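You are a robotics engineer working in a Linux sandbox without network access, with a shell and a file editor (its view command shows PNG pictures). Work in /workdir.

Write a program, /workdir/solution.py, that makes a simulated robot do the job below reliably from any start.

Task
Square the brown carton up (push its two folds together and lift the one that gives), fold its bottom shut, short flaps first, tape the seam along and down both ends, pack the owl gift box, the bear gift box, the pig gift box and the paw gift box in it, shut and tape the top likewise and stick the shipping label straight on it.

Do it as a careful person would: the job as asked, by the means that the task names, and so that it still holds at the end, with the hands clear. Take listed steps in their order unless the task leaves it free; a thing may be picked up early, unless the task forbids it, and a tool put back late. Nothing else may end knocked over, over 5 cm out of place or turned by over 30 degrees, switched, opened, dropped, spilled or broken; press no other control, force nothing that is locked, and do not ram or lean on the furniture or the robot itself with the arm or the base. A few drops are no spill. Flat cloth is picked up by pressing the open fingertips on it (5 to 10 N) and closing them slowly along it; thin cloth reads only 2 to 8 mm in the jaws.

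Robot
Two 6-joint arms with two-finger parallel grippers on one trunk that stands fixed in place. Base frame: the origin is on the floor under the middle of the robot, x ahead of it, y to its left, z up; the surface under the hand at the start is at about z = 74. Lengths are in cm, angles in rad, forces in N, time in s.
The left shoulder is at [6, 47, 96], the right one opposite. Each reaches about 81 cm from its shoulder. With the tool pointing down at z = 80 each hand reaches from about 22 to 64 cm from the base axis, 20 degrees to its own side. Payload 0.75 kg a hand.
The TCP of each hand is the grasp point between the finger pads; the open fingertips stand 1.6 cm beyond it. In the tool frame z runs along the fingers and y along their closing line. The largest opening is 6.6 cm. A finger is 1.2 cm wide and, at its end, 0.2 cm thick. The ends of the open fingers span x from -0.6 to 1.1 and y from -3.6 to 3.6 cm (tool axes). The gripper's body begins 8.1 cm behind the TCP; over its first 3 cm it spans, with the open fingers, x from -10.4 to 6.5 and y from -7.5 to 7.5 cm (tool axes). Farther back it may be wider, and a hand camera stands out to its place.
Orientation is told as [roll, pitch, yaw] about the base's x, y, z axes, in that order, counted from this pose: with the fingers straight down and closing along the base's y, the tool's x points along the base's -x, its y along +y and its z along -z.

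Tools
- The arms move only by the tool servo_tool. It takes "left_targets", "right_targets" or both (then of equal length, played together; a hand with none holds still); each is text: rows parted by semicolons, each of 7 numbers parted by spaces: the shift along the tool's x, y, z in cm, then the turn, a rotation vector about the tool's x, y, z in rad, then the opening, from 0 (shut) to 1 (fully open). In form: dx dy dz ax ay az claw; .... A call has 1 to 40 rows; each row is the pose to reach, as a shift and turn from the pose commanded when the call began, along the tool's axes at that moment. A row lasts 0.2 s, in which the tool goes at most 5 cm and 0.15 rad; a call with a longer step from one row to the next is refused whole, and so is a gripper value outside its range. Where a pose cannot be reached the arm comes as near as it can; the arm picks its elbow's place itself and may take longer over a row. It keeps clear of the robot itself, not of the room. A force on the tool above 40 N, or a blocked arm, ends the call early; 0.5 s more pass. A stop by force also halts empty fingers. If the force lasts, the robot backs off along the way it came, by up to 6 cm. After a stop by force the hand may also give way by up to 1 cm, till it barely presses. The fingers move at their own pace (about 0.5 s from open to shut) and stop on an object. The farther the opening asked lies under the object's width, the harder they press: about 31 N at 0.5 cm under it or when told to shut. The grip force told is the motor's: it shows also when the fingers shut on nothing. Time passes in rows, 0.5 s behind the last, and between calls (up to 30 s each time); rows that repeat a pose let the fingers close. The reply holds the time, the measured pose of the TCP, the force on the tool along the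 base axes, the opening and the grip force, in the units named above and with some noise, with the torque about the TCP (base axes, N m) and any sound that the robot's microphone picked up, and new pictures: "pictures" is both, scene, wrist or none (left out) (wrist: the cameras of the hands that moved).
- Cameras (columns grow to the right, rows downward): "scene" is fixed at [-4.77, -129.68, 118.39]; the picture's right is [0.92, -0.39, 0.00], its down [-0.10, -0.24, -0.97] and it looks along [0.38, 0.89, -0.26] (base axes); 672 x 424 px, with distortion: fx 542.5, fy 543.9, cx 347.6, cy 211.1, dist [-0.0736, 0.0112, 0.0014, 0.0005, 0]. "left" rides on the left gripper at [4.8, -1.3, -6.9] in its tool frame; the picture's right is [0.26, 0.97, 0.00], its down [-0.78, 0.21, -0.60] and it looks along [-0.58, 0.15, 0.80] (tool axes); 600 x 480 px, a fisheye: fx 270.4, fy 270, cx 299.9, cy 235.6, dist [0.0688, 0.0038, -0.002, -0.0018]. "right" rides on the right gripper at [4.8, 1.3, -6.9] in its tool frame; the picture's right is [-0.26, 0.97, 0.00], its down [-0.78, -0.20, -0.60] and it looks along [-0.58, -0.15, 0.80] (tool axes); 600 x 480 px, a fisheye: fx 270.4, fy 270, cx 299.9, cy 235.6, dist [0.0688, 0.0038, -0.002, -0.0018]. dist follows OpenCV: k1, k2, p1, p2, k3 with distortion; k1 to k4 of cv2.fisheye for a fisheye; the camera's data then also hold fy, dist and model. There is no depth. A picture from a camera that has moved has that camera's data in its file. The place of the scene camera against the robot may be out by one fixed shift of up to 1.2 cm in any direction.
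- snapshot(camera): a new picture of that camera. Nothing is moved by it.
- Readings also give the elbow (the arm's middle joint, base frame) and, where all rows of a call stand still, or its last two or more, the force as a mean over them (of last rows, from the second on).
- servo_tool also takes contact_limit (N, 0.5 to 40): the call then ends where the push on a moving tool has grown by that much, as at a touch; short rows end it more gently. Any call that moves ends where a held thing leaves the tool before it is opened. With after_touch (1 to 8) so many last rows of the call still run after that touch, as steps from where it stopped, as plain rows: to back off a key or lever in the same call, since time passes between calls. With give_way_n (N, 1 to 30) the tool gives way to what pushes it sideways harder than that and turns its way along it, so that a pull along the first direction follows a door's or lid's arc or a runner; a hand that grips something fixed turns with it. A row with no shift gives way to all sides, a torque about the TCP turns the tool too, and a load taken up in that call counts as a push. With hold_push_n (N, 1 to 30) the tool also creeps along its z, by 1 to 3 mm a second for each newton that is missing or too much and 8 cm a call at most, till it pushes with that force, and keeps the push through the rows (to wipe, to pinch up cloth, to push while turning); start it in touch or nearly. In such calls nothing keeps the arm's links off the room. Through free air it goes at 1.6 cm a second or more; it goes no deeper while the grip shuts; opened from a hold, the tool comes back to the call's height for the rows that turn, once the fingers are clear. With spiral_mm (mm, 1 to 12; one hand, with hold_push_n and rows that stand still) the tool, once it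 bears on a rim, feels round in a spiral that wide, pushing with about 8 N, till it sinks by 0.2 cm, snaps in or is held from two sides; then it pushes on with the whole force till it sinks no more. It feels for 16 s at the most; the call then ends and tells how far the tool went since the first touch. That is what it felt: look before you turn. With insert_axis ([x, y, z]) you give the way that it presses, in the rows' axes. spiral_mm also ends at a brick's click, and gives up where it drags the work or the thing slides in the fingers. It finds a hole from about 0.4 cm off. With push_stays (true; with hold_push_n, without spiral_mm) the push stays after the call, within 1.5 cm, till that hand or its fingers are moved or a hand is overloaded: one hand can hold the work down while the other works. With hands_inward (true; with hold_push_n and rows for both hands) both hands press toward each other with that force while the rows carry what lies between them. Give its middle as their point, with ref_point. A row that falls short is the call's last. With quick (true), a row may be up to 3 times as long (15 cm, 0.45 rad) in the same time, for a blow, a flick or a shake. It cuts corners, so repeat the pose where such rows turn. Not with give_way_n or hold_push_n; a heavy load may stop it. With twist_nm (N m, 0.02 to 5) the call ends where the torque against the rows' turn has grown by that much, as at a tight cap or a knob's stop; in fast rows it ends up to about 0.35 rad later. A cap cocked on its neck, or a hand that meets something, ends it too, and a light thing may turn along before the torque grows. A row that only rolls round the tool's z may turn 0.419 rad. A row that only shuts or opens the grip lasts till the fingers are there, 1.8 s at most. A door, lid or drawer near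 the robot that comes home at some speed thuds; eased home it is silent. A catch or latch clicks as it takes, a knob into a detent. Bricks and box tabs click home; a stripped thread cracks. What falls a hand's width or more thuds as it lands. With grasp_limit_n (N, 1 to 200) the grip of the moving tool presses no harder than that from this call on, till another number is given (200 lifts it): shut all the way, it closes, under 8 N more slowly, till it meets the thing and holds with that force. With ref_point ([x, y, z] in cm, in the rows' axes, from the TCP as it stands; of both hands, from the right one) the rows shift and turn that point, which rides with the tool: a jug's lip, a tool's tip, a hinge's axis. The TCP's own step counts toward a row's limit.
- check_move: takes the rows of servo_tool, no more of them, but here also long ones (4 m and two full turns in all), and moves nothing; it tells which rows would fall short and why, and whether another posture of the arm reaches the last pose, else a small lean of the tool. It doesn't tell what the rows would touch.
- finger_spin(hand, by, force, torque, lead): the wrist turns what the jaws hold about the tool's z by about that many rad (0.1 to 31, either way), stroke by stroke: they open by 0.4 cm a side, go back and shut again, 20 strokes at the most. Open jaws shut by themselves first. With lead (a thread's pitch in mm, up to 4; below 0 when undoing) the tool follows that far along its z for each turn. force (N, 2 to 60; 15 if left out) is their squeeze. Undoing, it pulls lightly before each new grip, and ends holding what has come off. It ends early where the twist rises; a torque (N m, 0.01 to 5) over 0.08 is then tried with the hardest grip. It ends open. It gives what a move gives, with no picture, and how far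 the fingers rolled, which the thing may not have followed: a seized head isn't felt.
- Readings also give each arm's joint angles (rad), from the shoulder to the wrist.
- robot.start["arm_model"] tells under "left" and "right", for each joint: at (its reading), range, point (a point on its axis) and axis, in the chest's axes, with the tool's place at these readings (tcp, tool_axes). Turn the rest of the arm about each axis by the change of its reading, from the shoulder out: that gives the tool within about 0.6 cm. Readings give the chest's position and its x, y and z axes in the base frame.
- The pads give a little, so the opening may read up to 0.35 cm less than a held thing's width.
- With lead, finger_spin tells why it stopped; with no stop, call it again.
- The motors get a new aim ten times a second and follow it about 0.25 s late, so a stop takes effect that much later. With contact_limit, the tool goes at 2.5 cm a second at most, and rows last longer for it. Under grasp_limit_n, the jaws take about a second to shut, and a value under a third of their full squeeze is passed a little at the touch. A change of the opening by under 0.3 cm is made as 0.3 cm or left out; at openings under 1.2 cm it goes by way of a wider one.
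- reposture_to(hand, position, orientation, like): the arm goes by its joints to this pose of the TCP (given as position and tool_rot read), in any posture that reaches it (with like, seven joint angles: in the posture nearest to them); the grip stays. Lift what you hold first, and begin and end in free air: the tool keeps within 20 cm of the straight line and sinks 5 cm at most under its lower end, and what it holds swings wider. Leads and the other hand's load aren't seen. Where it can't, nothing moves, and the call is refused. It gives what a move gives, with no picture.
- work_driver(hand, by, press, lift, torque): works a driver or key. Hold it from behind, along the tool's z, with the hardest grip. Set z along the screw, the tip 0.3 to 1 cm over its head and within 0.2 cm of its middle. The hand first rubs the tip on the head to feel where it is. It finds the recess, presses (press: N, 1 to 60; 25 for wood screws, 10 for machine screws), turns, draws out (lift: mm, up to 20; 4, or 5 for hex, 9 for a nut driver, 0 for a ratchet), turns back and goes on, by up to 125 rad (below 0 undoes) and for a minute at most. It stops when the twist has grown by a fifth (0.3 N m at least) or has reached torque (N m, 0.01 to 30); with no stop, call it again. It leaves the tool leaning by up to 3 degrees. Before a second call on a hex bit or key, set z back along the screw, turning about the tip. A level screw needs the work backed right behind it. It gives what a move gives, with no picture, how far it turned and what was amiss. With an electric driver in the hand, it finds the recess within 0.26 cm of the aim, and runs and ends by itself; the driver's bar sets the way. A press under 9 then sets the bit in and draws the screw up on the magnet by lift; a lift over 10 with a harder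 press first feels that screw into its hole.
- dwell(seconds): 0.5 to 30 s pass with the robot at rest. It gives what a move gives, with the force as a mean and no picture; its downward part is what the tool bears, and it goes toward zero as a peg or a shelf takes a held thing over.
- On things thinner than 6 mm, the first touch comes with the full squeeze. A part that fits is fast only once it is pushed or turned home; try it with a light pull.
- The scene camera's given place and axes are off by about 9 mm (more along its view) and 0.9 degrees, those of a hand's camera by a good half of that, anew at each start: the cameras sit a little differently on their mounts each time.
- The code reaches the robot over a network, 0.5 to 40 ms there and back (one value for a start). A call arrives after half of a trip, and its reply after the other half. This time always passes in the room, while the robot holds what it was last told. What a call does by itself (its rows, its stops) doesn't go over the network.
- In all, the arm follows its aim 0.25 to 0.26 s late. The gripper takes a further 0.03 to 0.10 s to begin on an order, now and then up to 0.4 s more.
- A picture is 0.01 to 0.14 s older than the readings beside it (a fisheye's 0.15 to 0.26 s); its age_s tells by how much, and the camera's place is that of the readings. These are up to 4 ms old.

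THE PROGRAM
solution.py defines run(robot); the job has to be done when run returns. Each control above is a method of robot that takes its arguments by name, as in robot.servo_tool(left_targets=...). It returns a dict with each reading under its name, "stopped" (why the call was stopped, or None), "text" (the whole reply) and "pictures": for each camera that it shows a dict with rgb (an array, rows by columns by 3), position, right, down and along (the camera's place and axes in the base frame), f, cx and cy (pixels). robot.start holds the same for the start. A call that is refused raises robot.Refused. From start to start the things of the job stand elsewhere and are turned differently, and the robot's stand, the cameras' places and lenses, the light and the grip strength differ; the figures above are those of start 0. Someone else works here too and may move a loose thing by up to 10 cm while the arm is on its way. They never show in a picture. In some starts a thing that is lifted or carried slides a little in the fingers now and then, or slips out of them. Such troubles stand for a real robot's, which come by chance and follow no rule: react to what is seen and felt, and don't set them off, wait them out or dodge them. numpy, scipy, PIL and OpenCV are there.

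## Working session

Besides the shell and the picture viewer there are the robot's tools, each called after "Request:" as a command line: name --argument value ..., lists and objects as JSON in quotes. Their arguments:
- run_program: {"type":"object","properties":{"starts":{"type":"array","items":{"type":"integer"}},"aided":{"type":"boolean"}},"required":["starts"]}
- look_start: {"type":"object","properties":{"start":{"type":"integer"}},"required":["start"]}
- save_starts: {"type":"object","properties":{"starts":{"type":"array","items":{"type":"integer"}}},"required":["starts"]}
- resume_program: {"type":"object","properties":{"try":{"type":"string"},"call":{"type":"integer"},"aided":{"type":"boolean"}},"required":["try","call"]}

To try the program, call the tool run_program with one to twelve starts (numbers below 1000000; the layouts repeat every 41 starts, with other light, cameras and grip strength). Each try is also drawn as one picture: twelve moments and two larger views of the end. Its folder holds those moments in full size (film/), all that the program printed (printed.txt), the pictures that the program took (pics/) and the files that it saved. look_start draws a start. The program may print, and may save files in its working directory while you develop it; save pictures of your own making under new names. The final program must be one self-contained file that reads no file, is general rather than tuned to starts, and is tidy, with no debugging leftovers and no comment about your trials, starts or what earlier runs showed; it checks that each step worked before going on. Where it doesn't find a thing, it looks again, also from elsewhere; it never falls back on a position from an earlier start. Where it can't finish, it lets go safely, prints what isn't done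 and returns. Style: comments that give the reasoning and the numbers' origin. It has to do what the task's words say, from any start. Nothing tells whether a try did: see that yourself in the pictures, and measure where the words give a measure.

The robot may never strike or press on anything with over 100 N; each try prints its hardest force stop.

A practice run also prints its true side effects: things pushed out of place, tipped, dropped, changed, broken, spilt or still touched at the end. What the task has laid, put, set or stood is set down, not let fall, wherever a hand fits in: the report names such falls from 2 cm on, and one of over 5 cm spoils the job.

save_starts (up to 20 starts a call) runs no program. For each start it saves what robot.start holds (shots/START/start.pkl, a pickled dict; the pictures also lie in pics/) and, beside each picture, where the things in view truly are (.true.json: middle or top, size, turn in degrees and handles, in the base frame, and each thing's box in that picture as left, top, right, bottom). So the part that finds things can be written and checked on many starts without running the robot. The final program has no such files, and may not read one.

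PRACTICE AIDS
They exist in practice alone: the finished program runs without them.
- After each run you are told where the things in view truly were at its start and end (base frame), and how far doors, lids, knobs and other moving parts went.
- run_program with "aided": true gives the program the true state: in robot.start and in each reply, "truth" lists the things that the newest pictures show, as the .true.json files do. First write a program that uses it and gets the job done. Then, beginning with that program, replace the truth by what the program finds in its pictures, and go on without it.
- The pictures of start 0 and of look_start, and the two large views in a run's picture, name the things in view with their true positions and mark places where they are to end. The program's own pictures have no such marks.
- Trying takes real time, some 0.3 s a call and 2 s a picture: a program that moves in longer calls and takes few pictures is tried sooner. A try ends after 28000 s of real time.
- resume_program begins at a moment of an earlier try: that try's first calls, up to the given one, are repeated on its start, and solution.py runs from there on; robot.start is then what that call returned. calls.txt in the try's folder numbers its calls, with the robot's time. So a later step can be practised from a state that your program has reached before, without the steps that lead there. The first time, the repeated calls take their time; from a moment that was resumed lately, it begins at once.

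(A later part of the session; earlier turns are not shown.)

```bash
cd /workdir && cat p/70_plans.py
```

```text
# ==== Planning the steps ==========================================================================
# Each planner lists the ways in which a step could be done and returns the one with most room.

PAD = at(z=0.5)  # the pads bear 0.5 cm behind the fingertips; a held thing swivels about that point
ALL_ROUND = range(-180, 180, 45)


def plan_look(scene, hand, beside, target, distance, slope, azimuth=None):
    """A pose from which the hand's camera looks down on a point at about this slope. The point is
    put some 20 degrees from the fingers' line, where the open fingers hide nothing."""
    o = options(azimuth=range(-180, 180, 20), slope=slope - vec(0, 10, 20, 30, -10),
                roll=range(-180, 180, 30), off=(8, 20, 32), far=(1, 0.85, 1.2))
    paths = (at(*target) @ rz(o.azimuth) @ ry(o.slope) @ rx(o.roll) @ at(-distance * o.far)
             @ ry(o.off - 90) @ DOWN @ at(*-CAMERA[hand.side]))
    cost = ((o.slope - slope) / 15) ** 2 + ((o.off - 20) / 20) ** 2 + (4 * (o.far - 1)) ** 2
    cost += norm(posture(hand.side, paths)[0] - posture(hand.side, hand.aim)[0]) / 300
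    if azimuth is not None:
        cost += (wrap(o.azimuth - azimuth) / 25) ** 2
    return scene.best(hand.side, paths, 1, scene.blocks(), o, cost, hand.load.bulk, beside, 3.5)


def plan_tour(scene, side, beside, random):
    """Nine poses that look at the things, in postures as unlike each other as can be."""
    marks = np.array([place(block.pose) for block in scene.blocks()])
    o = options(draw=range(1500))
    targets = 0.7 * random.choice(marks, o.draw.shape) + 0.3 * marks.mean(0)
    azimuth, slope, roll, far = random.uniform((-180, 30, -70, 20), (180, 90, 70, 34), o.draw.T.shape + (4,)).T
    paths = (at(*np.moveaxis(targets, -1, 0)) @ rz(azimuth) @ ry(slope) @ rx(roll) @ at(-far) @ ry(-70)
             @ DOWN @ at(*-CAMERA[side]))
    plans = scene.ranked(side, paths, 1, scene.blocks(), o, beside=beside, enough=5, count=90)
    poses = np.array([plan.path[0] for plan in plans if plan.room > 4])
    expect(len(poses) >= 9, f'the {side} hand has no room to look round')
    joints, chosen = posture(side, poses)[0] / (20, 15, 25, 25, 18, 80), [0]
    while len(chosen) < 9:
        chosen.append(norm(joints[:, None] - joints[chosen]).min(1).argmax())
    return poses[sorted(chosen, key=lambda k: -joints[k, 5])]


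# ---- Gift boxes

def plan_take_gift(scene, name, side, carton=None):
    """Across a side that fits the jaws, at the box's middle, so that it hangs in balance; and, if
    it is to go into a carton, with a grip that gets it there."""
    gift = scene.things[name]
    fits = [a for a, half in ((0, gift.half[1]), (90, gift.half[0])) if 2 * half < JAW - 1]
    o = options(azimuth=[a + turn for a in fits for turn in (0, 180)],
                lean=(-25, -12, 0, 10, 20, 28, 36, 45), tilt=(0, -12, 12), along=(0, -1, 1))
    grips = rz(o.azimuth) @ at(o.along) @ pointing(0, o.lean, 0, o.tilt) @ PAD
    cost = ((o.lean - PACKING_LEAN) / 15) ** 2 + (o.tilt / 8) ** 2 + o.along ** 2
    plans = scene.ranked(side, gift.pose @ grips @ at(z=vec(-13, -6, 0)), 1, scene.blocks(name), o, cost,
                         enough=1.2, count=12 if carton else 1)
    if carton:
        plans = [tightened(plan, plan_pack(scene, carton, name, side, inv(gift.pose) @ plan.path[-1]).room)
                 for plan in plans]
    return min(plans, key=lambda plan: plan.cost)


def plan_park_gift(scene, gift, side, grip, needed, packer):
    """To a free place that the other steps don't need, within easy reach of the hand that packs."""
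    radius = norm(gift.half[:2])
    spots = lattice(range(22, 64, 2), range(-50, 44, 2), [TABLE + gift.half[2]])
    there = balls(spots[:, None], radius)
    free = np.column_stack([scene.gaps(there, scene.blocks()).min(1), gap_between(there, needed),
                            scene.inside_edge(spots) - radius + 1])
    reach = norm((spots - SHOULDER[packer])[:, :2])
    costs = ((np.maximum(5 - free, 0) ** 2).sum(1) / 2 + 99 * (free.min(1) < 1)
             + (np.maximum(np.abs(reach - 46) - 8, 0) / 3) ** 2 + norm(spots - place(gift.pose)) / 30)
    o = options(spot=np.argsort(costs)[:300], turn=range(0, 360, 20))
    k = o.spot.astype(int)
    paths = at(spots[k, 0], spots[k, 1], spots[k, 2] + vec(7, 0)) @ rz(o.turn) @ grip
    plans = scene.ranked(side, paths, 1, scene.blocks(), o,
                         costs[k] + np.abs(wrap(o.turn - yaw(gift.pose))) / 200, enough=3, count=20)

    def later(plan):
        parked = scene.without(gift=gift.but(pose=plan.path[-1] @ inv(grip)))
        return plan.cost + plan_take_gift(parked, 'gift', packer).cost

    return min(plans, key=later)


# The order of packing, and for each box how far from the seam it goes and on top of which. The
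# short flaps have to swing far into the carton to stay shut, so the boxes go in two stacks across
# its middle, where those flaps leave 6 cm free.
SLOTS = {'owl': (-3.2, None), 'pig': (5.0, None), 'paw': (4.8, 'pig'), 'bear': (-3.2, 'owl')}
PACKING_LEAN = 28  # lifts the hand's bracket over the rim, and still keeps its camera off the boxes


def slot(name):
    """The box's middle in the carton's frame."""
    y, below = SLOTS[name]
    return vec(0, y, BOARD - WALL + GIFT_SIZES[name][2] / 2 + (GIFT_SIZES[below][2] if below else 0))


def plan_pack(scene, carton, name, side, grip):
    """Down near the middle, out to the slot below the rim but above the other boxes, and down.

    The box may come down a little tilted; it then stands on an edge and settles when let go.
    """
    half, (_, y, z) = vec(*GIFT_SIZES[name]) / 2, slot(name)
    o = options(turn=(90, -90), pitch=(0, -6, 6, -14, 14), tilt=(0, -8, 8))
    attitude = rz(o.turn) @ rx(o.tilt) @ ry(o.pitch)
    heights = z - half[2] + np.abs(attitude[..., 2, :3]) @ half + vec(19, 9, 5.5, 0)
    paths = carton.pose @ at(0, y * vec(0.3, 0.5, 1, 1), heights) @ attitude @ grip
    packed = [Block(carton.pose @ at(*slot(other)) @ rz(90), vec(*GIFT_SIZES[other]) / 2, 1)
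              for other in itertools.takewhile(name.__ne__, SLOTS)]
    blocks = scene.blocks('carton', *SLOTS) + worked_on(carton.blocks(), 0.1) + packed
    return scene.best(side, paths, 0.92, blocks, o, (o.pitch / 10) ** 2 + (o.tilt / 10) ** 2, enough=1.5)


# ---- Squaring up

def plan_drag(scene, flat, goal):
    """Open fingertips, pressed on the middle of the flat carton, slide it over the table."""
    o = options(roll=ALL_ROUND, y=(-9, -12, -15))
    track = blend(flat.pose, goal.pose, vec(0, 0, 0.33, 0.67, 1, 1))
    paths = track @ at(0, o.y, vec(6, 1.2, 1.2, 1.2, 1.2, 6)) @ pointing(o.roll, 0)
    blocks = scene.blocks('carton')
    plan = scene.best(RIGHT, paths, 1, blocks, o, np.abs(o.y + 9) / 3 + np.abs(o.roll) / 400)
    sweep = moved(track, flat.bulk)
    gaps = scene.gaps(sweep, blocks)[:, len(FIXED) + 2:]
    spare = (gaps - np.minimum(gaps[0], 1.5)).min(initial=0)
    return tightened(plan, 2 + 2 * spare)._replace(swept=np.concatenate([plan.swept, sweep], 1))


def on_arc(angle):
    """Where the right fold is, in the flat carton's frame, when the short walls have risen so."""
    return at(0, -LENGTH - 2 * WIDTH * cos(angle), BOARD / 2 + 2 * WIDTH * sin(angle))


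OVERBEND = 133  # creases spring back by some 45 degrees, and the walls' go no further than 135


def plan_square(scene, flat, risen=Flat.ANGLE):
    """The ends of shut fingers against the two folds, leaning so that nothing else touches them.
    A flat pad would bear on both layers and hold them shut."""
    o = options(x=(0, -2.5, 2.5), lean=(35, 40, 46), swing=(0, -20, 20, -40, 40), roll=(90, -90))
    cost = (o.x / 3) ** 2 + (o.swing / 30) ** 2
    blocks = scene.blocks('carton')
    wall = Block(flat.pose @ at(0, LENGTH) @ rx(5) @ at(z=WIDTH), vec(DEPTH, 0.2, WIDTH), 5)
    paths = (flat.pose @ at(o.x, LENGTH + vec(2.2, 2.2, 0.3, 5, 12), vec(8, 0, 0, 6, 17))
             @ pointing(o.swing - 90, o.lean, o.roll))
    left = scene.best(LEFT, paths, 0, blocks + [wall], o, cost + ((o.lean - 42) / 15) ** 2)
    way = np.concatenate([at(0, -LENGTH - 2 * WIDTH - 2.2, vec(8, 0)), at(0, -2.2) @ on_arc(vec(risen)),
                          on_arc(np.linspace(risen, OVERBEND, 6))])
    paths = flat.pose @ at(o.x) @ way @ pointing(o.swing + 90, o.lean, o.roll)
    right = scene.best(RIGHT, paths, 0, blocks, o,
                       cost + ((o.lean - 35) / 15) ** 2 + ((o.x - left.choice.x) / 3) ** 2)
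    # Overbent, the left wall leans far out, and the carton may have slid 2 cm that way.
    leaning = flat.pose @ at(0, LENGTH + 2) @ rx(90 - OVERBEND) @ at(z=WIDTH)
    sweep = moved(leaning, filling((DEPTH, 0.2, WIDTH), 0.8))
    return tightened(left, scene.gaps(sweep, blocks).min()), right


def plan_stand(scene, tube, goal):
    """The upper bottom flap is pinched close to its crease, where it hardly bends. The carton is
    tipped onto its top flaps and turned, just clear of the table."""
    o = options(roll=(0, 180), lean=(0, -10, 10, -20, 20), short=(0.8, 2.2), turn=(0, 180), lift=(3, 9))
    grip = at(0, WIDTH + BOARD / 2, o.short) @ pointing(0, o.lean, o.roll)
    slanted = at(0, WIDTH + BOARD / 2, o.short) @ pointing(0, o.lean, o.roll, -10)  # clears the bench
    middle = tube.pose @ at(z=-WALL / 2)
    share, tipped = vec(0, 0.05, 0.15, 0.4, 0.7, 1, 1), vec(90, 60, 30, 0, 0, 0, 0)
    x, y, _ = (place(middle) + np.outer(share, place(goal.pose) - place(middle))).T
    z = TABLE + (WIDTH + BOARD) * sin(tipped) + DEPTH * cos(tipped) + o.lift * vec(1, 1, 1, 1, 1, 1, 0)
    track = (at(x, y, z) @ rz(yaw(middle) + share * wrap(yaw(goal.pose) + o.turn - yaw(middle)))
             @ rx(tipped) @ at(z=WALL / 2))
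    paths = chain(tube.pose @ at(0, vec(0.5, 0), vec(11, 0)) @ slanted, track @ grip, at(z=9.5) @ track[:, -1:] @ grip)
    cost = (o.lean / 15) ** 2 + o.short / 2 + o.lift / 20
    blocks = scene.blocks('carton')
    frames = chain(np.tile(tube.pose, (1, 2, 1, 1)), track, track[:, -1:])
    sweeps = moved(track, tube.bulk)
    cost = cost[:, 0] + np.maximum(2 - scene.gaps(sweeps, blocks).min((1, 2)), 0) ** 2
    flap = Block(frames @ tube.parts[3].pose @ at(z=-1.5), tube.parts[3].half, 9)
    return scene.best(RIGHT, paths, 0.9, blocks + [flap], o, cost)


# ---- Flaps

def plan_bend(scene, carton, pair, angle):
    """Both hands at once push opposite flaps round their creases, so that the light carton stays
    where it is. The fingertips go nearer to the crease as the flap turns in, not to run off it."""
    inward = angle > 0
    flaps = carton.flaps[list(pair)]
    first = min(flaps.min(), 50) if inward else flaps.max()
    angles = np.linspace(first, angle, 9)
    radii = np.interp(angles * np.sign(angle), (-45, 0, 45, 90, 130), (7, 6.3, 6.3, 5.3, 4.8))
    ends = vec(FLAP, radii[0]) * sin(first)
    beside = ends.min() - 2.7 if inward else ends.max() + 2.9
    xs = np.r_[beside, beside, radii * sin(angles)]
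    heights = np.r_[max(FLAP * cos(flaps).max() + 3, 7), radii[0] * cos(first), radii * cos(angles)]
    # Past 90 degrees a finger that leans more would bear on the rim.
    lean = 10 if not inward else 42 if angle <= 90 else 0
    o = options(lean=lean + vec(0, -12, 8), tilt=(0, -15, 15, -28, 28, -40, 40), roll=ALL_ROUND, y=(0, -2, 2))
    cost = ((o.lean - lean) / 15) ** 2 + (o.tilt / 35) ** 2 + (o.roll % 90) / 200 + (o.y / 2) ** 2
    way = at(xs, o.y, heights) @ pointing(0, o.lean, o.roll, o.tilt)
    panels = [block for i, block in enumerate(carton.blocks()) if i not in pair]
    blocks = scene.blocks('carton') + worked_on(panels, 3)
    creases = carton.pose @ carton.creases[list(pair)]
    if norm(place(creases[0]) - SHOULDER[LEFT]) - norm(place(creases[0]) - SHOULDER[RIGHT]) > \
            norm(place(creases[1]) - SHOULDER[LEFT]) - norm(place(creases[1]) - SHOULDER[RIGHT]):
        creases = creases[::-1]
    return best_pair(*(scene.ranked(side, crease @ way, 0, blocks, o, cost, enough=1.5, count=50)
                       for side, crease in zip(SIDES, creases)))


def plan_slide(scene, carton, goal, side=RIGHT, beside=NOTHING):
    """One flap is pinched down to its crease, and the carton is led over the table by it."""
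    standing = [i for i in range(4) if abs(carton.flaps[i]) < 55]
    expect(standing, 'no flap stands up to lead the carton by')
    o = options(flap=standing, roll=(90, -90), tilt=(0, -15, 15), short=(0.8, 2.5))
    flap = o.flap.astype(int)
    share = vec(0, 0, 0.25, 0.5, 0.75, 1, 1)
    track = (at(*np.outer(place(goal.pose) - place(carton.pose), share)) @ carton.pose
             @ rz(share * wrap(yaw(goal.pose) - yaw(carton.pose), 180)))
    creases = track @ carton.creases[flap] @ ry(carton.flaps[flap])
    paths = creases @ at(z=o.short + vec(10, 0, 0, 0, 0, 0, 10)) @ pointing(0, 0, o.roll, o.tilt)
    cost = (o.tilt / 20) ** 2 + o.short / 2 + (carton.flaps[flap] / 40) ** 2
    edge = Block(creases @ at(z=FLAP / 2 - 1.5), vec(0.2, WIDTH, FLAP / 2), 9)
    return scene.best(side, paths, 0.6, scene.blocks('carton') + [edge], o, cost, beside=beside)


# ---- Taping

# The nose-heavy gun may swivel in the fingers until its handle rests against the palm, at about
# 50 degrees. So the hand takes it leaning almost that much.
GUN_HANG = 43


def gun_grip(hang):
    """The hand in the gun's frame: at the front of the handle, which is nearest to its balance,
    and with the camera toward the nose, so that the handle has room to swivel up."""
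    return at(4.85) @ pointing(0, hang, 180) @ PAD


def gun_at(x, z, tilt, y=0.0):
    """The gun in the carton's frame, with its roller at x, y, z and its handle `tilt` ahead."""
    return at(x, y, z) @ ry(90 + tilt) @ rx(-90) @ at(*-Gun.ROLLER)


def plan_take_gun(scene, gun):
    """The wrist's end stop may be in the way; a grip a little askew just turns the gun."""
    o = options(askew=(0, -4, 4, -8, 8, -12, 12), hang=GUN_HANG - vec(0, 7, 14))
    paths = gun.pose @ at(4.85, 0, vec(13, 5, 0)) @ rz(o.askew) @ at(-4.85) @ gun_grip(o.hang)
    scene = scene.without('gun')
    scene.bare = np.maximum(scene.bare, 3)  # there is no other grip, whatever lies near
    return scene.best(RIGHT, paths, 0.8, scene.blocks(), o,
                      (o.askew / 10) ** 2 + ((o.hang - GUN_HANG) / 12) ** 2, enough=1)


# The roller's way: x, z, the gun's tilt, and the push along x and z. The roller's radius is 1.25,
# and the gun gives by 0.5 in the fingers. Tape sticks under about 4 N and takes as much to unwind.
# The roller goes wide of both corners, because it would catch in the step between the flaps and
# the wall; the tape is drawn taut over them.
ON_WALL, ON_TOP, TAPE_DOWN = LENGTH + BOARD + 0.75, BOARD / 2 + 0.75, -5.0
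TAPE_START = vec((-16, -1, -40, 0, 0), (-ON_WALL - 2, TAPE_DOWN, -40, 0, 0),
                 (-ON_WALL - 0.5, TAPE_DOWN, -40, 1, 0), (-ON_WALL, TAPE_DOWN, -40, 5.5, 0))
TAPE_UP = vec((-ON_WALL, -3, -40, 5.5, 4), (-ON_WALL, 0.2, -40, 5.5, 5), (-12.3, 1.4, -35, 3, 5),
              (-11.7, 1.9, -28, 2, 3), (-10.8, 1.4, -15, 2, -3), (-10.5, ON_TOP, -8, 1, -12),
              (-3, ON_TOP, 0, 2, -13))
TAPE_ON = vec((5, ON_TOP, 15, 2, -13), (10, ON_TOP, 35, 2, -12), (12, ON_TOP, 40, 1, -9),
              (13, 1.4, 45, 0, -4), (14.3, 0.9, 62, 0, 0), (14.3, -1.7, 62, 0, 0),
              (ON_WALL, -1.7, 62, -5.5, 0), (ON_WALL, TAPE_DOWN, 62, -5.5, -1))
TAPE_CUT = vec(*[(ON_WALL, TAPE_DOWN, tilt, -4, 0) for tilt in (48, 40, 32, 24)])
TAPE_OFF = vec((17, TAPE_DOWN, 35, 0, 0), (16, 8, 10, 0, 0))


def plan_hold(scene, carton):
    """The left hand's two holds: open, with a finger on each long flap and its camera looking
    along the seam; and, once the tape holds the flaps, shut and beside the gun's way."""
    shut = carton.with_flaps(range(4), 90)
    blocks = scene.blocks('carton', 'gun') + worked_on(shut.blocks(), 5)
    o = options(azimuth=(150, 160, 170, 180), lean=(28, 35, 42, 48))
    paths = carton.pose @ at(6, 0, vec(10, 0.3)) @ pointing(o.azimuth, o.lean)
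    both = scene.best(LEFT, paths, 1, blocks, o, ((o.azimuth - 170) / 25) ** 2 + ((o.lean - 35) / 15) ** 2)
    o = options(azimuth=(95, 110, 125, 140), lean=(40, 47), x=(1, 3))
    paths = carton.pose @ at(o.x, -5.8, vec(5, 0.4)) @ pointing(o.azimuth, o.lean)
    return both, scene.best(LEFT, paths, 0, blocks, o, ((o.azimuth - 110) / 25) ** 2 + o.x / 5 - o.lean / 50 + 1)


def plan_tape(scene, carton, grip, holds):
    halves = np.vstack([TAPE_START, TAPE_UP]), np.vstack([TAPE_ON, TAPE_CUT, TAPE_OFF])
    path = carton.pose @ gun_at(*np.vstack(halves).T[:3]) @ grip
    beside = np.repeat([hold.swept[-1] for hold in holds], [len(half) for half in halves], 0)
    return scene.best(RIGHT, path[None], 0.3, scene.blocks('carton', 'gun'), options(only=[0]),
                      load=moved(inv(grip), Gun.bulk), beside=beside, enough=1.5)


# ---- Turning over

def plan_steady(scene, carton):
    """The left fingertips on the taped end, to pin the carton while the right ones push in."""
    o = options(azimuth=range(140, 260, 20), lean=(10, 20, 30, 40), x=(1, 3))
    paths = carton.pose @ at(o.x, 5.5, vec(8, 0.4)) @ pointing(o.azimuth, o.lean)
    return scene.best(LEFT, paths, 0, scene.blocks('carton'), o, (o.lean / 40) ** 2 + o.x / 5)


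def plan_turn_over(scene, carton, goal):
    """A shut carton offers only one grip: the side edge of a long flap at its open end. One finger
    nudges the short flap in to get behind it. The carton is rolled over about the seam with that
    flap passing over the top. The hand then points upward, which the table doesn't allow, so the
    carton is set on its far edge and laid down while the flap swivels in the fingers."""
    o = options(pitch=(28, 34), level=(2, 8), high=(20, 23), late=(0, 1), flap=(1, -1))
    half = carton.height / 2
    start = carton.pose @ at(z=-half)

    def grip(pitch, out=0.0):
        return (at(1.8 - LENGTH - out, o.flap * (WIDTH + BOARD / 2), 3.7 - half)
                @ pointing(0, 90 - pitch) @ PAD)

    tilts = (o.pitch + o.level) * vec(1, 0.75, 0.5, 0.25, 0)
    landing = (goal.pose @ at(LENGTH + 0.2, 0, -goal.height) @ ry(tilts)
               @ at(-LENGTH - 0.2, 0, half + BOARD / 2) @ rx(180))
    rolled = np.linspace(0, 1, 9)
    share = np.where(o.late, rolled ** 2, rolled)
    first, last = place(start) + 8 * Z, place(landing[:, :1]) + 4 * Z
    x, y, z = np.moveaxis(first + share[..., None] * (last - first), -1, 0)
    z = z + (TABLE + o.high - z) * sin(180 * rolled)
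    track = (at(x, y, z) @ rz(yaw(start) + share * wrap(yaw(goal.pose) - yaw(start)))
             @ ry(tilts[:, :1] * np.maximum(2 * rolled - 1, 0)) @ rx(180 * o.flap * rolled))
    paths = chain(start @ at(z=vec(10, 0, 0)) @ grip(o.pitch, vec(5, 4, 0)), track @ grip(o.pitch),
                  landing @ grip(tilts - o.level),
                  at(z=vec(0, 10)) @ landing[:, -1:] @ grip(-o.level, 5))
    blocks = scene.blocks('carton')
    gaps = scene.gaps(moved(track, balls(carton.bulk[:, :3] + half * Z, 2.5)), blocks, bare=-1)
    cost = (o.pitch - 28) / 10 + (o.high - 20) / 20 + o.level / 20 + (o.flap < 0)
    cost = cost[:, 0] + np.maximum(2.5 - gaps.min((1, 2)), 0) ** 2
    return scene.best(RIGHT, paths, 0.5, blocks, o, cost)


# ---- The label

LABEL_BITE = 1.6  # of the 2.4 cm that overhang the feeder


def plan_take_label(scene, feeder):
    """By the faces of its free end, with the hand as level as its bulk allows; then back and up."""
    o = options(roll=(90, -90), askew=(0, -10, 10, -20, 20, -30, 30), lean=(70, 62))
    paths = (feeder.pose @ at(LABEL_BITE) @ rz(o.askew)
             @ at(vec(-6, -3.5, 0, -2, -5, -6), 0, vec(5, -0.2, -0.2, 0.2, 2, 14))
             @ pointing(0, o.lean, o.roll))
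    return scene.best(LEFT, paths, 0.5, scene.blocks('feeder'), o,
                      (o.askew / 15) ** 2 + (70 - o.lean) / 8)


def plan_stick_label(scene, carton, taken):
    """On one half of the top, along the seam, as the leaflet shows. The far end hangs lower and
    sticks first. The right fingertips then pin the label, since its glue clings to the left ones,
    and pat it down all over."""
    blocks = scene.blocks('carton') + worked_on(carton.with_flaps(range(4), 90).blocks(), 9)
    o = options(half=(3.8, -3.8))
    paths = (carton.pose @ at(Label.HALF[0] - LABEL_BITE, o.half) @ rz(180 + taken.askew)
             @ at(vec(-0.5, 0, 0, -3, -5, -8), 0, vec(7, 3, 0.8, 0.8, 1.5, 7))
             @ pointing(0, np.minimum(taken.lean, vec(70, 68, 65, 65, 65, 65)), taken.roll))
    left = scene.best(LEFT, paths, 0.2, blocks, o)
    middle = carton.pose @ at(0, left.choice.half, 0.4)
    o = options(azimuth=range(-90, 91, 30), lean=(10, 25), roll=(0, 180))
    paths = middle @ at(0.5, 0, vec(6, 0)) @ pointing(o.azimuth, o.lean, o.roll)
    return left, scene.best(RIGHT, paths, 0, blocks, o, o.lean / 50, beside=left.swept[2], enough=1.5)


# ---- Where each step is done

SHORT_FOLD, LONG_FOLD = 145, 90  # a crease that is held for 20 s keeps 0.6 of its bend
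SPLAY, SPLAYED = {SHORT: -35, LONG: -72}, (-20, -20, -45, -45)


def cheapest(candidates, planner):
    """Of (cost, value) pairs, the value for which the planner's plans add least, with these."""
    lowest, choice = np.inf, None
    for cost, value in sorted(candidates, key=lambda candidate: candidate[0]):
        plans, more = [], iter(planner(value))
        while cost < lowest - 0.3:
            plan = next(more, None)
            if plan is None:
                lowest, choice = cost, (value, plans)
            else:
                plans.append(plan)
                cost += plan.cost
    expect(choice, 'there is no room for the carton on the table')
    return choice


def carton_spots(scene, carton, xs, ys, azimuths, inside):
    """Places where the carton stands clear, with its middle at least `inside` the table's edge."""
    for x, y, azimuth in lattice(xs, ys, azimuths):
        spot = carton.standing(x, y, azimuth)
        room = scene.gaps(moved(spot.pose, spot.bulk), scene.blocks('carton')).min()
        margin = scene.inside_edge(place(spot.pose)) - inside
        if room > 1 and margin > 0:
            yield max(4 - room, 0) ** 2 / 3 + max(4 - margin, 0) ** 2 / 8, spot


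def taping_plans(scene, carton):
    holds = plan_hold(scene, carton)
    yield from holds
    for hang in (GUN_HANG - 8, GUN_HANG + 10):
        yield plan_tape(scene, carton, gun_grip(hang), holds)


def closing_plans(scene, carton):
    yield from taping_plans(scene, carton)
    yield from plan_bend(scene, carton.with_flaps(SHORT, 90), LONG, LONG_FOLD)
    yield from plan_bend(scene, carton, SHORT, SHORT_FOLD)


def upright_at(carton, flaps):
    return Carton(None, flaps, floored=True).standing(*place(carton.pose)[:2], yaw(carton.pose))


def choose_taping_spot(scene):
    """The gun gets round both ends only if the seam runs from the far right to the near left."""
    def plans(carton):
        yield from taping_plans(scene, upright_at(carton, SPLAYED))
        shut = carton.with_flaps(range(4), 90)
        x, y, _ = place(carton.pose)
        yield plan_turn_over(scene, shut, upright_at(carton, SPLAYED).standing(x, y + 6, 105))
        yield plan_steady(scene, shut)
        yield from closing_plans(scene, carton)

    spots = carton_spots(scene, Carton(None), range(32, 49, 2), range(-26, -3, 2), (127, 135, 143, 151), 7.5)
    return cheapest([(cost + (norm(place(spot.pose) - SHOULDER[RIGHT]) / 4 - 11.7) ** 2 / 4, spot)
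                     for cost, spot in spots], plans)


def packing_plans(scene, carton, side):
    for name in ('paw', 'pig', 'owl', 'bear'):
        yield plan_pack(scene, carton, name, side, pointing(0, PACKING_LEAN) @ PAD)


def choose_packing_spot(scene, taping, side=LEFT):
    """Near enough to the left arm, and where the right one can set the carton down and fetch it."""
    def plans(carton):
        yield from packing_plans(scene, carton, side)
        yield plan_turn_over(scene, taping.with_flaps(range(4), 90), carton)
        yield plan_slide(scene, carton.with_flaps(range(4), 0), carton, LEFT)
        yield plan_slide(scene, carton, upright_at(taping, SPLAYED))
        for pair in (LONG, SHORT):
            yield from plan_bend(scene, carton.with_flaps(pair, 0), pair, SPLAY[pair])

    return cheapest(carton_spots(scene, upright_at(taping, SPLAYED), range(28, 47, 2), range(-18, 13, 2),
                                 (85, 95, 105, 115, 125, 135), 5.5), plans)


def choose_squaring_spot(scene, flat, taping):
    """Where the carton lies, or else the nearest place with room for both hands at its folds."""
    def plans(spot):
        yield from plan_square(scene, spot)
        yield plan_stand(scene, raised(Flat(spot.pose @ at(0, 2)), 90), taping)
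        if spot is not flat:
            yield plan_drag(scene, flat, spot)

    spots = [(0, flat)]
    for x, y, turn in lattice(range(-15, 7, 3), range(-12, 19, 3), (0, -12, 12, -24, 24)):
        middle = at(x, y) @ flat.pose @ Flat.MIDDLE @ rz(turn)
        ends = apply(middle, [(0, -LENGTH - WIDTH - 3, 0), (0, LENGTH + WIDTH + 3, 0)])
        if scene.inside_edge(ends).min() > 7:
            spots.append((6 + np.hypot(x, y) / 8 + abs(turn) / 15, Flat(middle @ inv(Flat.MIDDLE))))
    return cheapest(spots, plans)
```

```bash
cd /workdir && cat p/40_rig.py p/60_eyes.py
```

```text
# ==== Driving the arms ============================================================================
# The joints are springs with friction. Each is sent further than it is meant to go: by what its
# friction holds back, by what it sags, and by what a wanted push or a load bends it. The figures
# come from comparing commands with readings, in free air and pressing on the table.

FRICTION = vec(0.2, 0.63, 0.4, 0.3, 0.3, 0.3)
SAG = vec(0, 0.23, 0.11, 0, 0, 0)
STIFFNESS = vec(6000, 24000, 22000, 7800, 3700, 1040)  # N cm for each radian
JAW = 6.6
REST = {side: at(30, -38 * MIRROR[side], 106) @ pointing(20 * MIRROR[side], 0) for side in SIDES}

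# A waypoint with the force that the hand is to exert there.
Push = namedtuple('Push', 'pose force')
# What a hand carries, in the hand's frame; `contact` is the point with which it pushes.
Load = namedtuple('Load', 'bulk grip weight balance contact', defaults=[NOTHING, None, 0.0, 0 * Z, 0 * Z])


class Hand:
    """One hand: where it is meant to be (`aim`), was sent (`sent`) and is (`now`)."""

    def __init__(self, side, reply):
        self.side, self.load, self.faults = side, Load(), np.zeros(9)
        self.read(reply)
        self.claw = min(self.width / JAW, 1.0)
        self.halt()

    def read(self, reply):
        roll, pitch, turn = np.degrees(reply[self.side + '_tool_rot'])
        self.reading = at(*reply[self.side + '_position']) @ rz(turn) @ ry(pitch) @ rx(roll) @ DOWN @ TIP
        self.now = truly(self.side, self.reading, self.faults)
        self.width = reply[self.side + '_width']

    def correct(self, faults):
        self.faults = self.faults + faults
        now = truly(self.side, self.reading, self.faults)
        self.aim, self.now = now @ inv(self.now) @ self.aim, now

    def halt(self):
        self.aim, self.sent = self.now, self.reading
        self.force, self.drag = 0 * Z, SAG / FRICTION

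    @property
    def miss(self):
        return place((self.now - self.aim) @ at(*self.load.contact))

    def hold(self, thing, grip):
        self.load = Load(moved(inv(grip), thing.bulk), grip, thing.WEIGHT,
                         *apply(inv(grip), [thing.BALANCE, thing.CONTACT]))

    def trim(self, share):
        """Rows count from the robot's last command, which is never told. A hand that rests off
        its aim in free air shows that this lies elsewhere than thought."""
        self.sent = self.sent @ blend(at(), inv(self.aim) @ self.now, share)

    def bulk(self):
        return arm_bulk(self.side, posture(self.side, self.now)[0], self.claw, self.load.bulk)

    def commands(self, poses, forces):
        """What to send so that the hand passes through these poses with these forces."""
        joints = posture(self.side, at(*-self.faults[6:]) @ [self.aim, *poses])[0]
        drags = []
        for step in wrap(np.diff(joints, axis=0)):
            self.drag = np.clip(self.drag + step / 0.23, -1, 1)
            drags.append(self.drag)
        joints = joints[1:]
        points = [self.load.contact, self.load.balance]
        nudged = tip_at(self.side, joints[:, None] + np.degrees(1e-4) * np.eye(6))
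        levers = (apply(nudged, points) - apply(tip_at(self.side, joints), points)[:, None]) / 1e-4
        torques = np.einsum('njk,nk->nj', levers[:, :, 0], forces)
        torques += levers[:, :, 1, 2] * self.load.weight
        joints = joints - self.faults[:6] + FRICTION * drags - SAG + np.degrees(torques / STIFFNESS)
        return tip_at(self.side, np.clip(joints, JOINT_LOW, JOINT_HIGH))


class Rig:
    def __init__(self, robot, scene):
        self.robot, self.scene = robot, scene
        self.hands = {side: Hand(side, robot.start) for side in SIDES}
        self.left, self.right = self.hands.values()
        self.heard = ''
        self.random = np.random.default_rng(0)

    def take(self, reply):
        for hand in self.hands.values():
            hand.read(reply)
        self.heard += str(reply.get('heard', ''))
        return reply

    def wait(self, seconds):
        calls = int(np.ceil(seconds / 30))
        for _ in range(calls):
            self.take(self.robot.dwell(seconds=max(seconds / calls, 0.5)))

    def send(self, commands, **limits):
        """Plays poses row by row. Tells whether a touch that was asked for ended them early."""
        for first in range(0, len(next(iter(commands.values()))), 40):
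            rows = {}
            for side, poses in commands.items():
                hand, poses = self.hands[side], poses[first:first + 40]
                steps = to_steps(TIP @ inv(hand.sent) @ poses @ inv(TIP))
                rows[side + '_targets'] = '; '.join(
                    ' '.join('%.4f' % v for v in (*s[:3], *np.radians(s[3:]), hand.claw))
                    for s in steps)
                hand.sent = poses[-1]
            reply = self.take(self.robot.servo_tool(**rows, **limits))
            why = reply['stopped'] or next((key for key in reply if 'out of reach' in key), None)
            if why:
                touched = 'contact_limit' in limits and 'as much as was asked' in why
                for side in SIDES:
                    if side in commands or side + ' hand' in why:
                        self.hands[side].halt()
                expect(touched, why)
                return True
        return False

    def move(self, ways, speed=8.0, stay=0, **limits):
        """Takes the hands straight from waypoint to waypoint, in step with each other.

        `ways` gives each hand its poses or pushes. A row lasts 0.2 s; in it a hand turns at most
        6.5 degrees and its push changes by at most 1.5 N, which bends the arm by up to 1.3 cm.
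        """
        keys = {side: [Push(self.hands[side].aim, self.hands[side].force)]
                + [key if isinstance(key, Push) else Push(key, 0 * Z) for key in way]
                for side, way in ways.items()}
        poses, forces = ({side: [] for side in ways} for _ in range(2))
        for k in range(1, max(map(len, keys.values()))):
            legs = {side: (way[min(k, len(way)) - 1], way[min(k, len(way) - 1)])
                    for side, way in keys.items()}
            rows = max(max(*np.divide(apart(a.pose, b.pose), (0.2 * speed, min(0.7 * speed, 6.5))),
                           norm(b.force - a.force) / 1.5, 1) for a, b in legs.values())
            shares = np.linspace(0, 1, int(np.ceil(rows)) + 1)[1:]
            for side, (a, b) in legs.items():
                poses[side] += list(blend(a.pose, b.pose, shares))
                forces[side] += list(a.force + np.outer(shares, b.force - a.force))
        commands = {}
        for side in ways:
            hand = self.hands[side]
            commands[side] = hand.commands(poses[side] + poses[side][-1:] * stay,
                                           np.array(forces[side] + forces[side][-1:] * stay))
            hand.aim, hand.force = keys[side][-1]
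        # A trim, or friction that changes sides, may make a step too long for one row.
        legs = {side: list(zip([self.hands[side].sent, *way], way)) for side, way in commands.items()}
        rows = np.max([[np.divide(apart(*leg), (4.5, 8)) for leg in way] for way in legs.values()], (0, 2))
        return self.send({side: np.concatenate([blend(*leg, np.linspace(0, 1, int(n) + 2)[1:])
                                                for leg, n in zip(way, rows)])
                          for side, way in legs.items()}, **limits)

    def glide(self, ways, speed=8.0):
        """A move that ends in free air, where the hands can be trimmed."""
        self.move(ways, speed)
        for side in ways:
            hand = self.hands[side]
            if not near(hand.aim, hand.now, 1.5, 6):
                hand.trim(1)
                self.move({side: [hand.aim]})
            hand.trim(0.6)

    def grip(self, side, claw, force=200):
        """Opens or shuts the fingers and tells the width at which they stand."""
        hand = self.hands[side]
        hand.claw = claw
        self.move({side: [Push(hand.aim, hand.force)]}, stay=3 if force == 200 else 7,
                  grasp_limit_n=force)
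        return hand.width

    def press(self, side, pose, force, within=2.0):
        """Presses on a surface that is thought to lie at `pose`, and tells where it does lie.

        The arm is a spring, so the force is right only once the aim is where the hand is held.
        """
        hand, along, found = self.hands[side], force / norm(force), pose
        self.move({side: [Push(pose, hand.force if hand.force.any() else 0.3 * force), Push(pose, force)]}, 5)
        for _ in range(3):
            sunk = hand.miss @ along
            found = at(*sunk * along) @ found
            expect(apart(found, pose)[0] < within, f'the {side} hand met no surface where expected')
            self.move({side: [Push(found, force)]})
            if abs(hand.miss @ along) < 0.2:
                break
        return found

    def travel(self, side, goal, claw=None):
        """Takes a hand to a pose in free air, round whatever is in the way."""
        hand = self.hands[side]
        route = self.route(hand, goal, hand.claw if claw is None else max(claw, hand.claw))
        if claw is not None:
            hand.claw = claw
        poses = []
        for first, last in zip(route, route[1:]):
            probe = tip_at(side, np.linspace(first, last, 21))
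            rows = 20 * np.max(np.transpose(apart(probe[:-1], probe[1:])) / (3.4, 6.3))
            poses += list(tip_at(side, np.linspace(first, last, int(rows) + 2)[1:]))
        self.glide({side: poses}, 18)

    def route(self, hand, goal, claw):
        """Postures between which the joints can run evenly with 3 cm to spare, or near the two
        ends with as much as there is. Ways round are drawn at random, mostly with the arm raised."""
        side, load = hand.side, hand.load.bulk
        ends, span = posture(side, np.array([hand.aim, goal]))
        expect(joint_room(ends[1], span[1]) > -0.3, f'a pose is out of the {side} arm\'s reach')
        blocks, beside = self.scene.blocks(), self.hands[OTHER[side]].bulk()

        def spare(routes, samples):
            joints = np.concatenate([np.linspace(routes[:, k], routes[:, k + 1], samples, axis=1)
                                     for k in range(routes.shape[1] - 1)], 1)
            bulk = arm_bulk(side, joints, claw, load)
            gaps = np.dstack([self.scene.gaps(bulk, blocks, bare=-1), gap_to_itself(bulk, load) + 2,
                              gap_between(bulk, beside) - 1])
            needed = 3.0
            for end in ([0], [-1]):
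                gone = norm(bulk[..., :3] - bulk[:, end, :, :3]).max(-1, keepdims=True)
                needed = np.minimum(needed, gaps[:, end] + 0.15 * gone - 0.7)
            outward = apply(rz(-MIRROR[side] * joints[..., 0]) @ at(*-SHOULDER[side]) @ links(side, joints)[2], [0 * Z])
            return np.minimum(gaps - needed, outward[..., 0] - 6).min((1, 2))

        if spare(ends[None], 60)[0] >= 0:
            return ends
        nearest, most = None, -np.inf
        for spread in np.linspace(0.5, 2, 10):
            shares = np.sort(np.clip(self.random.uniform(-0.4, 1.4, (30, 2, 6)), 0, 1), 1)
            vias = ends[0] + shares * (ends[1] - ends[0])
            vias += spread * self.random.normal((0, -14, -6, 0, 0, 0), (6, 12, 14, 8, 12, 8), vias.shape)
            routes = np.insert(np.clip(vias, JOINT_LOW + 6, JOINT_HIGH - 6), [0, 2], ends, axis=1)
            lengths = norm(np.diff(routes, axis=1) * (2, 2, 1.5, 1, 1, 0.7)).sum(1)
            rough = spare(routes, 8)
            for i in np.argsort(lengths - 1000 * np.minimum(rough, 0))[:3]:
                fine = spare(routes[[i]], 40)[0]
                if fine >= 0:
                    return routes[i]
                if fine > most:
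                    nearest, most = routes[i], fine
        expect(most > -1.5, f'the {side} hand finds no free way')
        return nearest

    def back_off(self, side):
        """Out of whatever a hand was doing: back along its fingers, and up."""
        hand = self.hands[side]
        if hand.now[2, 3] < TABLE + 28:
            back = hand.now @ at(z=-5)
            self.move({side: [hand.now, back, at(z=8) @ back]}, 5)

    def rests(self, side):
        return near(self.hands[side].aim, REST[side], 3, 10)

    def rest(self, *sides):
        for side in sides:
            if not self.rests(side):
                self.travel(side, REST[side], 1.0)


# ---- Finding things

# The bounds of each thing's colour less the table's, measured under many lights.
WHITE = (-0.26, 0.0, 0.3), (0.02, 0.22, 9)
PAINTS = {'carton': ((-0.1, -0.9, -1.5), (0.45, -0.09, 1)), 'gun': ((0.42, -0.2, -2), (9, 0.3, 1)),
          'feeder': WHITE, 'label': WHITE,
          'owl': ((-9, 0.0, -2), (-0.27, 0.22, 1)), 'bear': ((-0.2, -9, -1), (0.16, -0.29, 1)),
          'pig': ((0.05, 0.07, -0.6), (0.36, 0.2, 1)), 'paw': ((-0.08, 0.22, -1.2), (0.3, 9, 1))}

# How far off a thing may be: shifts and turns, and for a carton also its skew and its four flaps.
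ON_TABLE = vec(1.2, 1.2, 0.03, 0.1, 0.1, 6)
ASKEW = vec(1.2, 1.2, 1, 2.5, 2.5, 6)  # as it seems before the robot is calibrated
STANDING = vec(1.2, 1.2, 0.15, 0.7, 0.7, 5, 3, 12, 12, 12, 12)
LYING = vec(1.5, 2.5, 0.3, 0.2, 0.2, 6, 8, 3, 3, 3, 3)
IN_HAND = vec(0.4, 0.15, 0.4, 1.5, 7, 1.5)
# How far off the robot may be: a camera on its mount, each joint's zero and the arm's foot; and
# what the joints' play adds to that in any one picture.
MOUNT = {'scene': vec(0.7, 0.7, 1.1, 0.7, 0.7, 0.7), **dict.fromkeys(SIDES, vec(0.3, 0.3, 0.4, 0.4, 0.4, 0.4))}
FAULTS = vec(1.2, 1.2, 1.2, 3, 2, 2, 0.6, 0.6, 0.6)
PLAY = {'scene': vec(0.15, 0.15, 0.15, 0.06, 0.06, 0.06), **dict.fromkeys(SIDES, vec(0.15, 0.15, 0.15, 0.3, 0.3, 0.3))}

Guess = namedtuple('Guess', 'merit thing')  # a merit of 1 is what a right guess usually has


def best_of(*guesses):
    return max(guesses, key=lambda guess: guess.merit)


def shown(view, mask, thing, poses, scale=1.0):
    """For each pose, the share of the thing's painted parts that lies on the mask. What can't be
    seen counts a third."""
    points = np.vstack([apply(part.pose, part.half * lattice(
        *(np.linspace(-0.8, 0.8, int(1.2 + np.sqrt(1.5 * h))) for h in part.half))) for part in thing.painted])
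    points = points.mean(0) + scale * (points - points.mean(0))
    return view.sample(np.where(view.clear, mask - 1 / 3, 0), view.project(apply(poses, points))).mean(-1) + 1 / 3


def expected(thing):
    """The thing as it should be, and how far from that it may be."""
    if not isinstance(thing, Carton):
        return thing, ON_TABLE
    if thing.pose[2, 2] < 0.7:
        return thing, LYING
    thing = thing.standing(*place(thing.pose)[:2], yaw(thing.pose))
    if thing.flaps[list(LONG)].min() > 80:
        return thing.with_flaps(SHORT + LONG, 90), np.r_[STANDING[:7], np.ones(4)]
    return thing, STANDING


def around(thing, distance, angle):
    x, y, _ = thing.middle[:, None] + np.arange(-distance, distance + 1)
    return x, y, np.arange(-angle, angle + 1, 10)


def likely_poses(view, mask, thing, xs, ys, turns):
    """The few places where the thing's shape best matches a patch of its colour: the patch fills
    the shape, but not the shape enlarged."""
    middle = thing.middle
    spots = lattice(xs, ys, [middle[2]])
    spots = spots[view.sample(ndimage.maximum_filter(mask, 15), view.project(spots)) > 0.5]
    poses = (at(*spots.T)[:, None] @ rz(turns) @ at(*-middle) @ thing.pose).reshape(-1, 4, 4)
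    scores = np.concatenate([2 * shown(view, mask, thing, some) - shown(view, mask, thing, some, 1.5)
                             for some in np.array_split(poses, len(poses) // 9000 + 1)])
    for _ in range(8):
        if scores.max(initial=0) > 0.5:
            best = poses[scores.argmax()]
            scores[(norm(place(poses) - place(best)) < 5) & (np.abs(wrap(yaw(poses) - yaw(best))) < 19)] = 0
            yield best


class Eyes:
    def __init__(self, rig):
        self.rig, self.scene = rig, rig.scene
        self.mounts = dict.fromkeys(MOUNT, np.zeros(6))
        self.views = [self.view(camera, rig.robot.start) for camera in (LEFT, RIGHT, 'scene')]
        # Each camera's colour cast is told by the table, which fills most of the arms' reach.
        self.casts = {}
        for view in self.views:
            pixels = view.project(lattice(range(32, 60), range(-62, 30), [TABLE]))
            colours = view.sample(view.colour, pixels)[view.sample(view.clear, pixels) > 0.9]
            self.casts[view.camera] = np.median(colours[colours[:, 1] > np.percentile(colours[:, 1], 30)], 0)

    def view(self, camera, reply=None):
        picture = (reply or self.rig.robot.snapshot(camera=camera))['pictures'][camera]
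        view = View(camera, picture, np.vstack([hand.bulk() for hand in self.rig.hands.values()]))
        view.given, view.reading = view.pose, camera in SIDES and self.rig.hands[camera].reading
        view.pose = self.true_camera(view, {})
        return view

    def true_camera(self, view, changes):
        """Where a picture was taken from, by the calibration with these changes."""
        camera = view.camera
        pose = view.given @ from_steps(self.mounts[camera] + changes.get((camera, 'mount'), 0) + changes.get(view, 0))
        if camera not in SIDES:
            return pose
        faults = self.rig.hands[camera].faults + changes.get((camera, 'faults'), 0)
        return truly(camera, view.reading, faults) @ inv(view.reading) @ pose

    @lru_cache(maxsize=8)
    def mask(self, view, name):
        """The pixels of a thing's colour. A gift box is a patch of white and its own colour; that
        and the label are filled in where they bear print."""
        def painted(paint):
            return (cv2.inRange(view.colour, *PAINTS[paint] + self.casts[view.camera]) > 0) & view.clear

        own, white = painted(name), painted('label')
        mask = np.float32(own)
        if name not in ('carton', 'gun'):
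            patches = ndimage.label(ndimage.binary_closing(own | white, iterations=2))[0]
            sizes, owns, whites = (np.bincount(patches.ravel(), np.ravel(part)) for part in (patches > 0, own, white))
            mask[:] = 0
            for patch in np.flatnonzero((sizes > 100) & (owns > 0.04 * sizes) & (whites > 0.1 * sizes)):
                hull = cv2.convexHull(cv2.findNonZero(np.uint8(patches == patch)))
                inside = cv2.fillConvexPoly(0 * mask, hull, 1)
                around = cv2.dilate(inside, None, iterations=3) > 0
                if name not in GIFT_SIZES or name == max(GIFT_SIZES, key=lambda g: painted(g)[around].sum()):
                    mask = np.maximum(mask, inside)
        return cv2.GaussianBlur(mask, (0, 0), 2)

    def tried(self, views, name, thing, doubt, frame=None):
        """How good a guess turns out, by its edges and its colour, and the thing as fitted.

        Each picture's evidence is kept apart, so that it can be taken anew once the others have
        narrowed the search.
        """
        varied = partial(thing.varied, frame=at(*place(thing.pose)) if frame is None else frame)
        evidence, sight, match = {None: (np.diag(doubt ** -2.0), 0 * doubt)}, {}, {}
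        for view in views + views * (len(views) > 1):
            evidence.pop(view, None)
            weight, pull = map(sum, zip(*evidence.values()))
            mean, spread, sight[view], match[view] = fit_outline(
                view, lambda values: (view.pose @ from_steps(values[:6]), varied(values[6:])),
                self.scene.blocks(name), np.r_[np.zeros(6), np.linalg.solve(weight, pull)],
                block_diag(np.diag(PLAY[view.camera] ** 2), inv(weight)), self.rig.random)
            if match[view] > 0.35:
                sure = inv(spread[6:, 6:])
                evidence[view] = sure - weight, sure @ mean[6:] - pull
        thing = varied(np.linalg.solve(*map(sum, zip(*evidence.values()))))
        seen = sum(sight.values())
        agreement = sum(sight[view] * match[view] for view in views) / max(seen, 0.4 + 0.5 * seen)
        colour = max(shown(view, self.mask(view, name), thing, thing.pose) for view in views)
        return Guess(agreement / thing.CLEAR * min(0.7 + 0.5 * colour, 1), thing)

    def searched(self, view, name, thing, doubt, *grid):
        return best_of(Guess(0, thing), *(self.tried([view], name, thing.but(pose=pose), doubt)
                                          for pose in likely_poses(view, self.mask(view, name), thing, *grid)))

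    def glance(self, name, *cameras, or_else=()):
        """Finds a thing anew from where the cameras are, also if someone has moved it. `or_else`
        are other shapes that it may have, such as the one it had before a step."""
        guises = [expected(thing) for thing in (self.scene.things[name], *or_else)]
        self.rig.wait(0.5)  # pictures are up to 0.3 s old
        views = [self.view(camera) for camera in cameras]
        for view, hand in itertools.product(views, self.rig.hands.values()):
            load = moved(hand.now, hand.load.bulk)
            view.clear &= ~view.covered_by(balls(load[:, :3], load[:, 3] + 0.5))
        guess, *others = (self.tried(views, name, *guise) for guise in guises)
        guess = best_of(guess, *(other._replace(merit=other.merit - 0.06) for other in others))
        for thing, doubt in guises:
            if guess.merit < 0.9:  # from the other cameras it may be hidden by something foreign
                alone = best_of(self.tried(views[:1], name, thing, doubt),
                                self.searched(views[0], name, thing, doubt, *around(thing, 16, 40)))
                guess = best_of(guess, self.tried(views, name, alone.thing, doubt),
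                                alone._replace(merit=alone.merit - 0.15))
        if guess.merit > 0.7:
            self.scene.things[name] = guess.thing
        return guess.merit > 0.7

    def aim(self, side, target, distance, slope, azimuth=None):
        plan = plan_look(self.scene, self.rig.hands[side], self.rig.hands[OTHER[side]].bulk(),
                         target, distance, slope, azimuth)
        if plan.room > 0.5:
            self.rig.travel(side, plan.path[0], 1.0)
        return plan.choice.azimuth

    def find(self, name, side, distance=26, slope=65, or_else=()):
        """Goes to look at a thing; where it isn't found, from farther off and from elsewhere."""
        target = self.scene.things[name].middle
        self.rig.rest(OTHER[side])
        azimuth = None
        for farther, turn in ((0, 50), (8, -100), (12, 50), (16, 0)):
            azimuth = self.aim(side, target, distance + farther, slope, azimuth) + turn
            if self.glance(name, side, 'scene', or_else=or_else):
                return self.scene.things[name]
        raise Trouble(f'the {name} is not found')

    def grip_on(self, side, name, thing, *cameras):
        """Sees how a thing sits in the fingers. Returns the hand's pose in the thing's frame."""
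        self.rig.wait(0.5)
        hand, views = self.rig.hands[side], [self.view(camera) for camera in cameras]
        pads, guess = hand.now @ inv(PAD), Guess(0.6, thing.but(pose=hand.now @ inv(hand.load.grip)))
        for swivel in (0, -12, 12, -24, 24, -36, 36):
            if guess.merit < 0.85:
                held = thing.but(pose=pads @ ry(swivel) @ PAD @ inv(hand.load.grip))
                guess = best_of(guess, self.tried(views, name, held, IN_HAND, pads))
        hand.hold(thing, inv(guess.thing.pose) @ hand.now)
        return hand.load.grip

    def sees_tape(self, side, end):
        """Whether tape runs from 3 cm down that end to past the middle of the seam. It makes the
        board's blue 0.4 to 0.6 weaker than it is 5.5 cm to either side."""
        pose = self.scene.things['carton'].pose
        self.rig.rest(OTHER[side])
        self.aim(side, place(pose @ at(8 * end)), 24, 45, yaw(pose) + 90 + 90 * end)
        self.glance('carton', side, 'scene')
        line = vec(*((LENGTH + BOARD, 0, z) for z in (-3, -1.5)), *((x, 0, 0) for x in range(10, -3, -3)))
        points = line * (end, 1, 1) + np.outer((-1, 1, -5.5, 5.5), Y)[:, None]
        view = self.view(side)
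        pixels = view.project(apply(self.scene.things['carton'].pose, points))
        blue, clear = view.sample(view.colour[..., 1], pixels), view.sample(view.clear, pixels).min(0) > 0.9
        return clear.sum() > 3 and (blue[:2].mean(0) < blue[2:].mean(0) - 0.2)[clear].all()

    def survey(self):
        """Finds the things, and calibrates the robot by seeing them from many postures."""
        shapes = {'carton': Flat(at(z=TABLE)), 'gun': Gun(at(z=TABLE + Gun.HEIGHT)),
                  'feeder': Feeder(at(z=TABLE + Feeder.HEIGHT)),
                  **{name: Gift(at(z=TABLE + size[2] / 2), size) for name, size in GIFT_SIZES.items()}}
        best, fresh = dict.fromkeys(shapes, Guess(0, None)), self.views[:2]
        for count, (x, y) in enumerate(lattice((40, 52, 30), (36, 18, -2, -26, -55))):
            side = RIGHT if y < 0 else LEFT
            self.rig.rest(OTHER[side])
            self.aim(side, (x, y, TABLE), 40, 80)
            for view, (name, shape) in itertools.product(fresh + [self.still_view(side)], shapes.items()):
                turns = np.arange(0, shape.PERIOD, 10) - shape.PERIOD / 2
                best[name] = best_of(best[name], self.searched(
                    view, name, shape, ON_TABLE, range(20, 72), range(-85, 45), turns))
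            fresh, missing = [], [name for name, guess in best.items() if guess.merit < 0.9 - count / 60]
            if count >= 4 and not missing:
                break
        expect(not missing, 'not found: ' + ', '.join(missing))
        self.scene.things.update({name: guess.thing for name, guess in best.items()})
        map_table(self.scene, self.views)
        for side in (RIGHT, LEFT):
            self.rig.rest(OTHER[side])
            for pose in plan_tour(self.scene, side, self.rig.hands[OTHER[side]].bulk(), self.rig.random):
                self.rig.travel(side, pose, 1.0)
                self.still_view(side)
        self.calibrate()
        map_table(self.scene, self.views)

    def still_view(self, side):
        self.rig.wait(0.5)
        self.views.append(self.view(side))
        return self.views[-1]

    def calibrate(self):
        """Finds each thing in each picture by itself, and then the faults that make all pictures
        agree best. Outlines that stay far off count less and less."""
        things, sights = self.scene.things, {}
        for view, (name, thing) in itertools.product(self.views, things.items()):
            merit, thing = self.searched(view, name, thing, ASKEW, *around(thing, 6, 10))
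            if merit > 0.65:
                sights.setdefault(view, {})[name] = Sight(view, view.pose, thing, self.scene.blocks(name))
        doubts = {**dict.fromkeys(things, ON_TABLE * (4, 4, 1, 1, 1, 2)),
                  **{(camera, 'mount'): doubt for camera, doubt in MOUNT.items()},
                  **{(side, 'faults'): FAULTS for side in SIDES},
                  **{view: PLAY[view.camera] for view in self.views}}
        spreads = np.concatenate(list(doubts.values()))
        index = dict(zip(doubts, np.split(np.arange(len(spreads)), np.cumsum(list(map(len, doubts.values()))))))

        def changes(values):
            return {key: (spreads * values)[i] for key, i in index.items()}

        def fitted(name, changed):
            return things[name].varied(changed[name], at(*place(things[name].pose)))

        def misfits(view, changed):
            pose = self.true_camera(view, changed)
            return np.concatenate([sight.shifts(pose, fitted(name, changed)) for name, sight in sights[view].items()])

        values = 0 * spreads
        for pixels in (60, 20, 8, 4, 3):
            weight, pull = np.eye(len(values)), -values
            for view, seen in sights.items():
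                keys = index.keys() & {view, (view.camera, 'mount'), (view.camera, 'faults'), *seen}
                basis = np.eye(len(values))[np.concatenate([index[key] for key in keys])]
                off = misfits(view, changes(values))
                levers = slopes(lambda step: misfits(view, changes(values + step @ basis)), 0 * basis[:, 0]) @ basis
                trust = np.concatenate([sight.weights for sight in seen.values()]) / (1 + (off / pixels) ** 2) ** 2 / 2
                weight, pull = weight + levers.T * trust @ levers, pull - levers.T * trust @ off
            values = values + np.linalg.solve(weight, pull)
        changed = changes(values)
        things.update({name: fitted(name, changed) for name in things})
        for view in self.views:
            view.pose = self.true_camera(view, changed)
        for camera in MOUNT:
            self.mounts[camera] = self.mounts[camera] + changed[camera, 'mount']
        for side, hand in self.rig.hands.items():
            hand.correct(changed[side, 'faults'])
```

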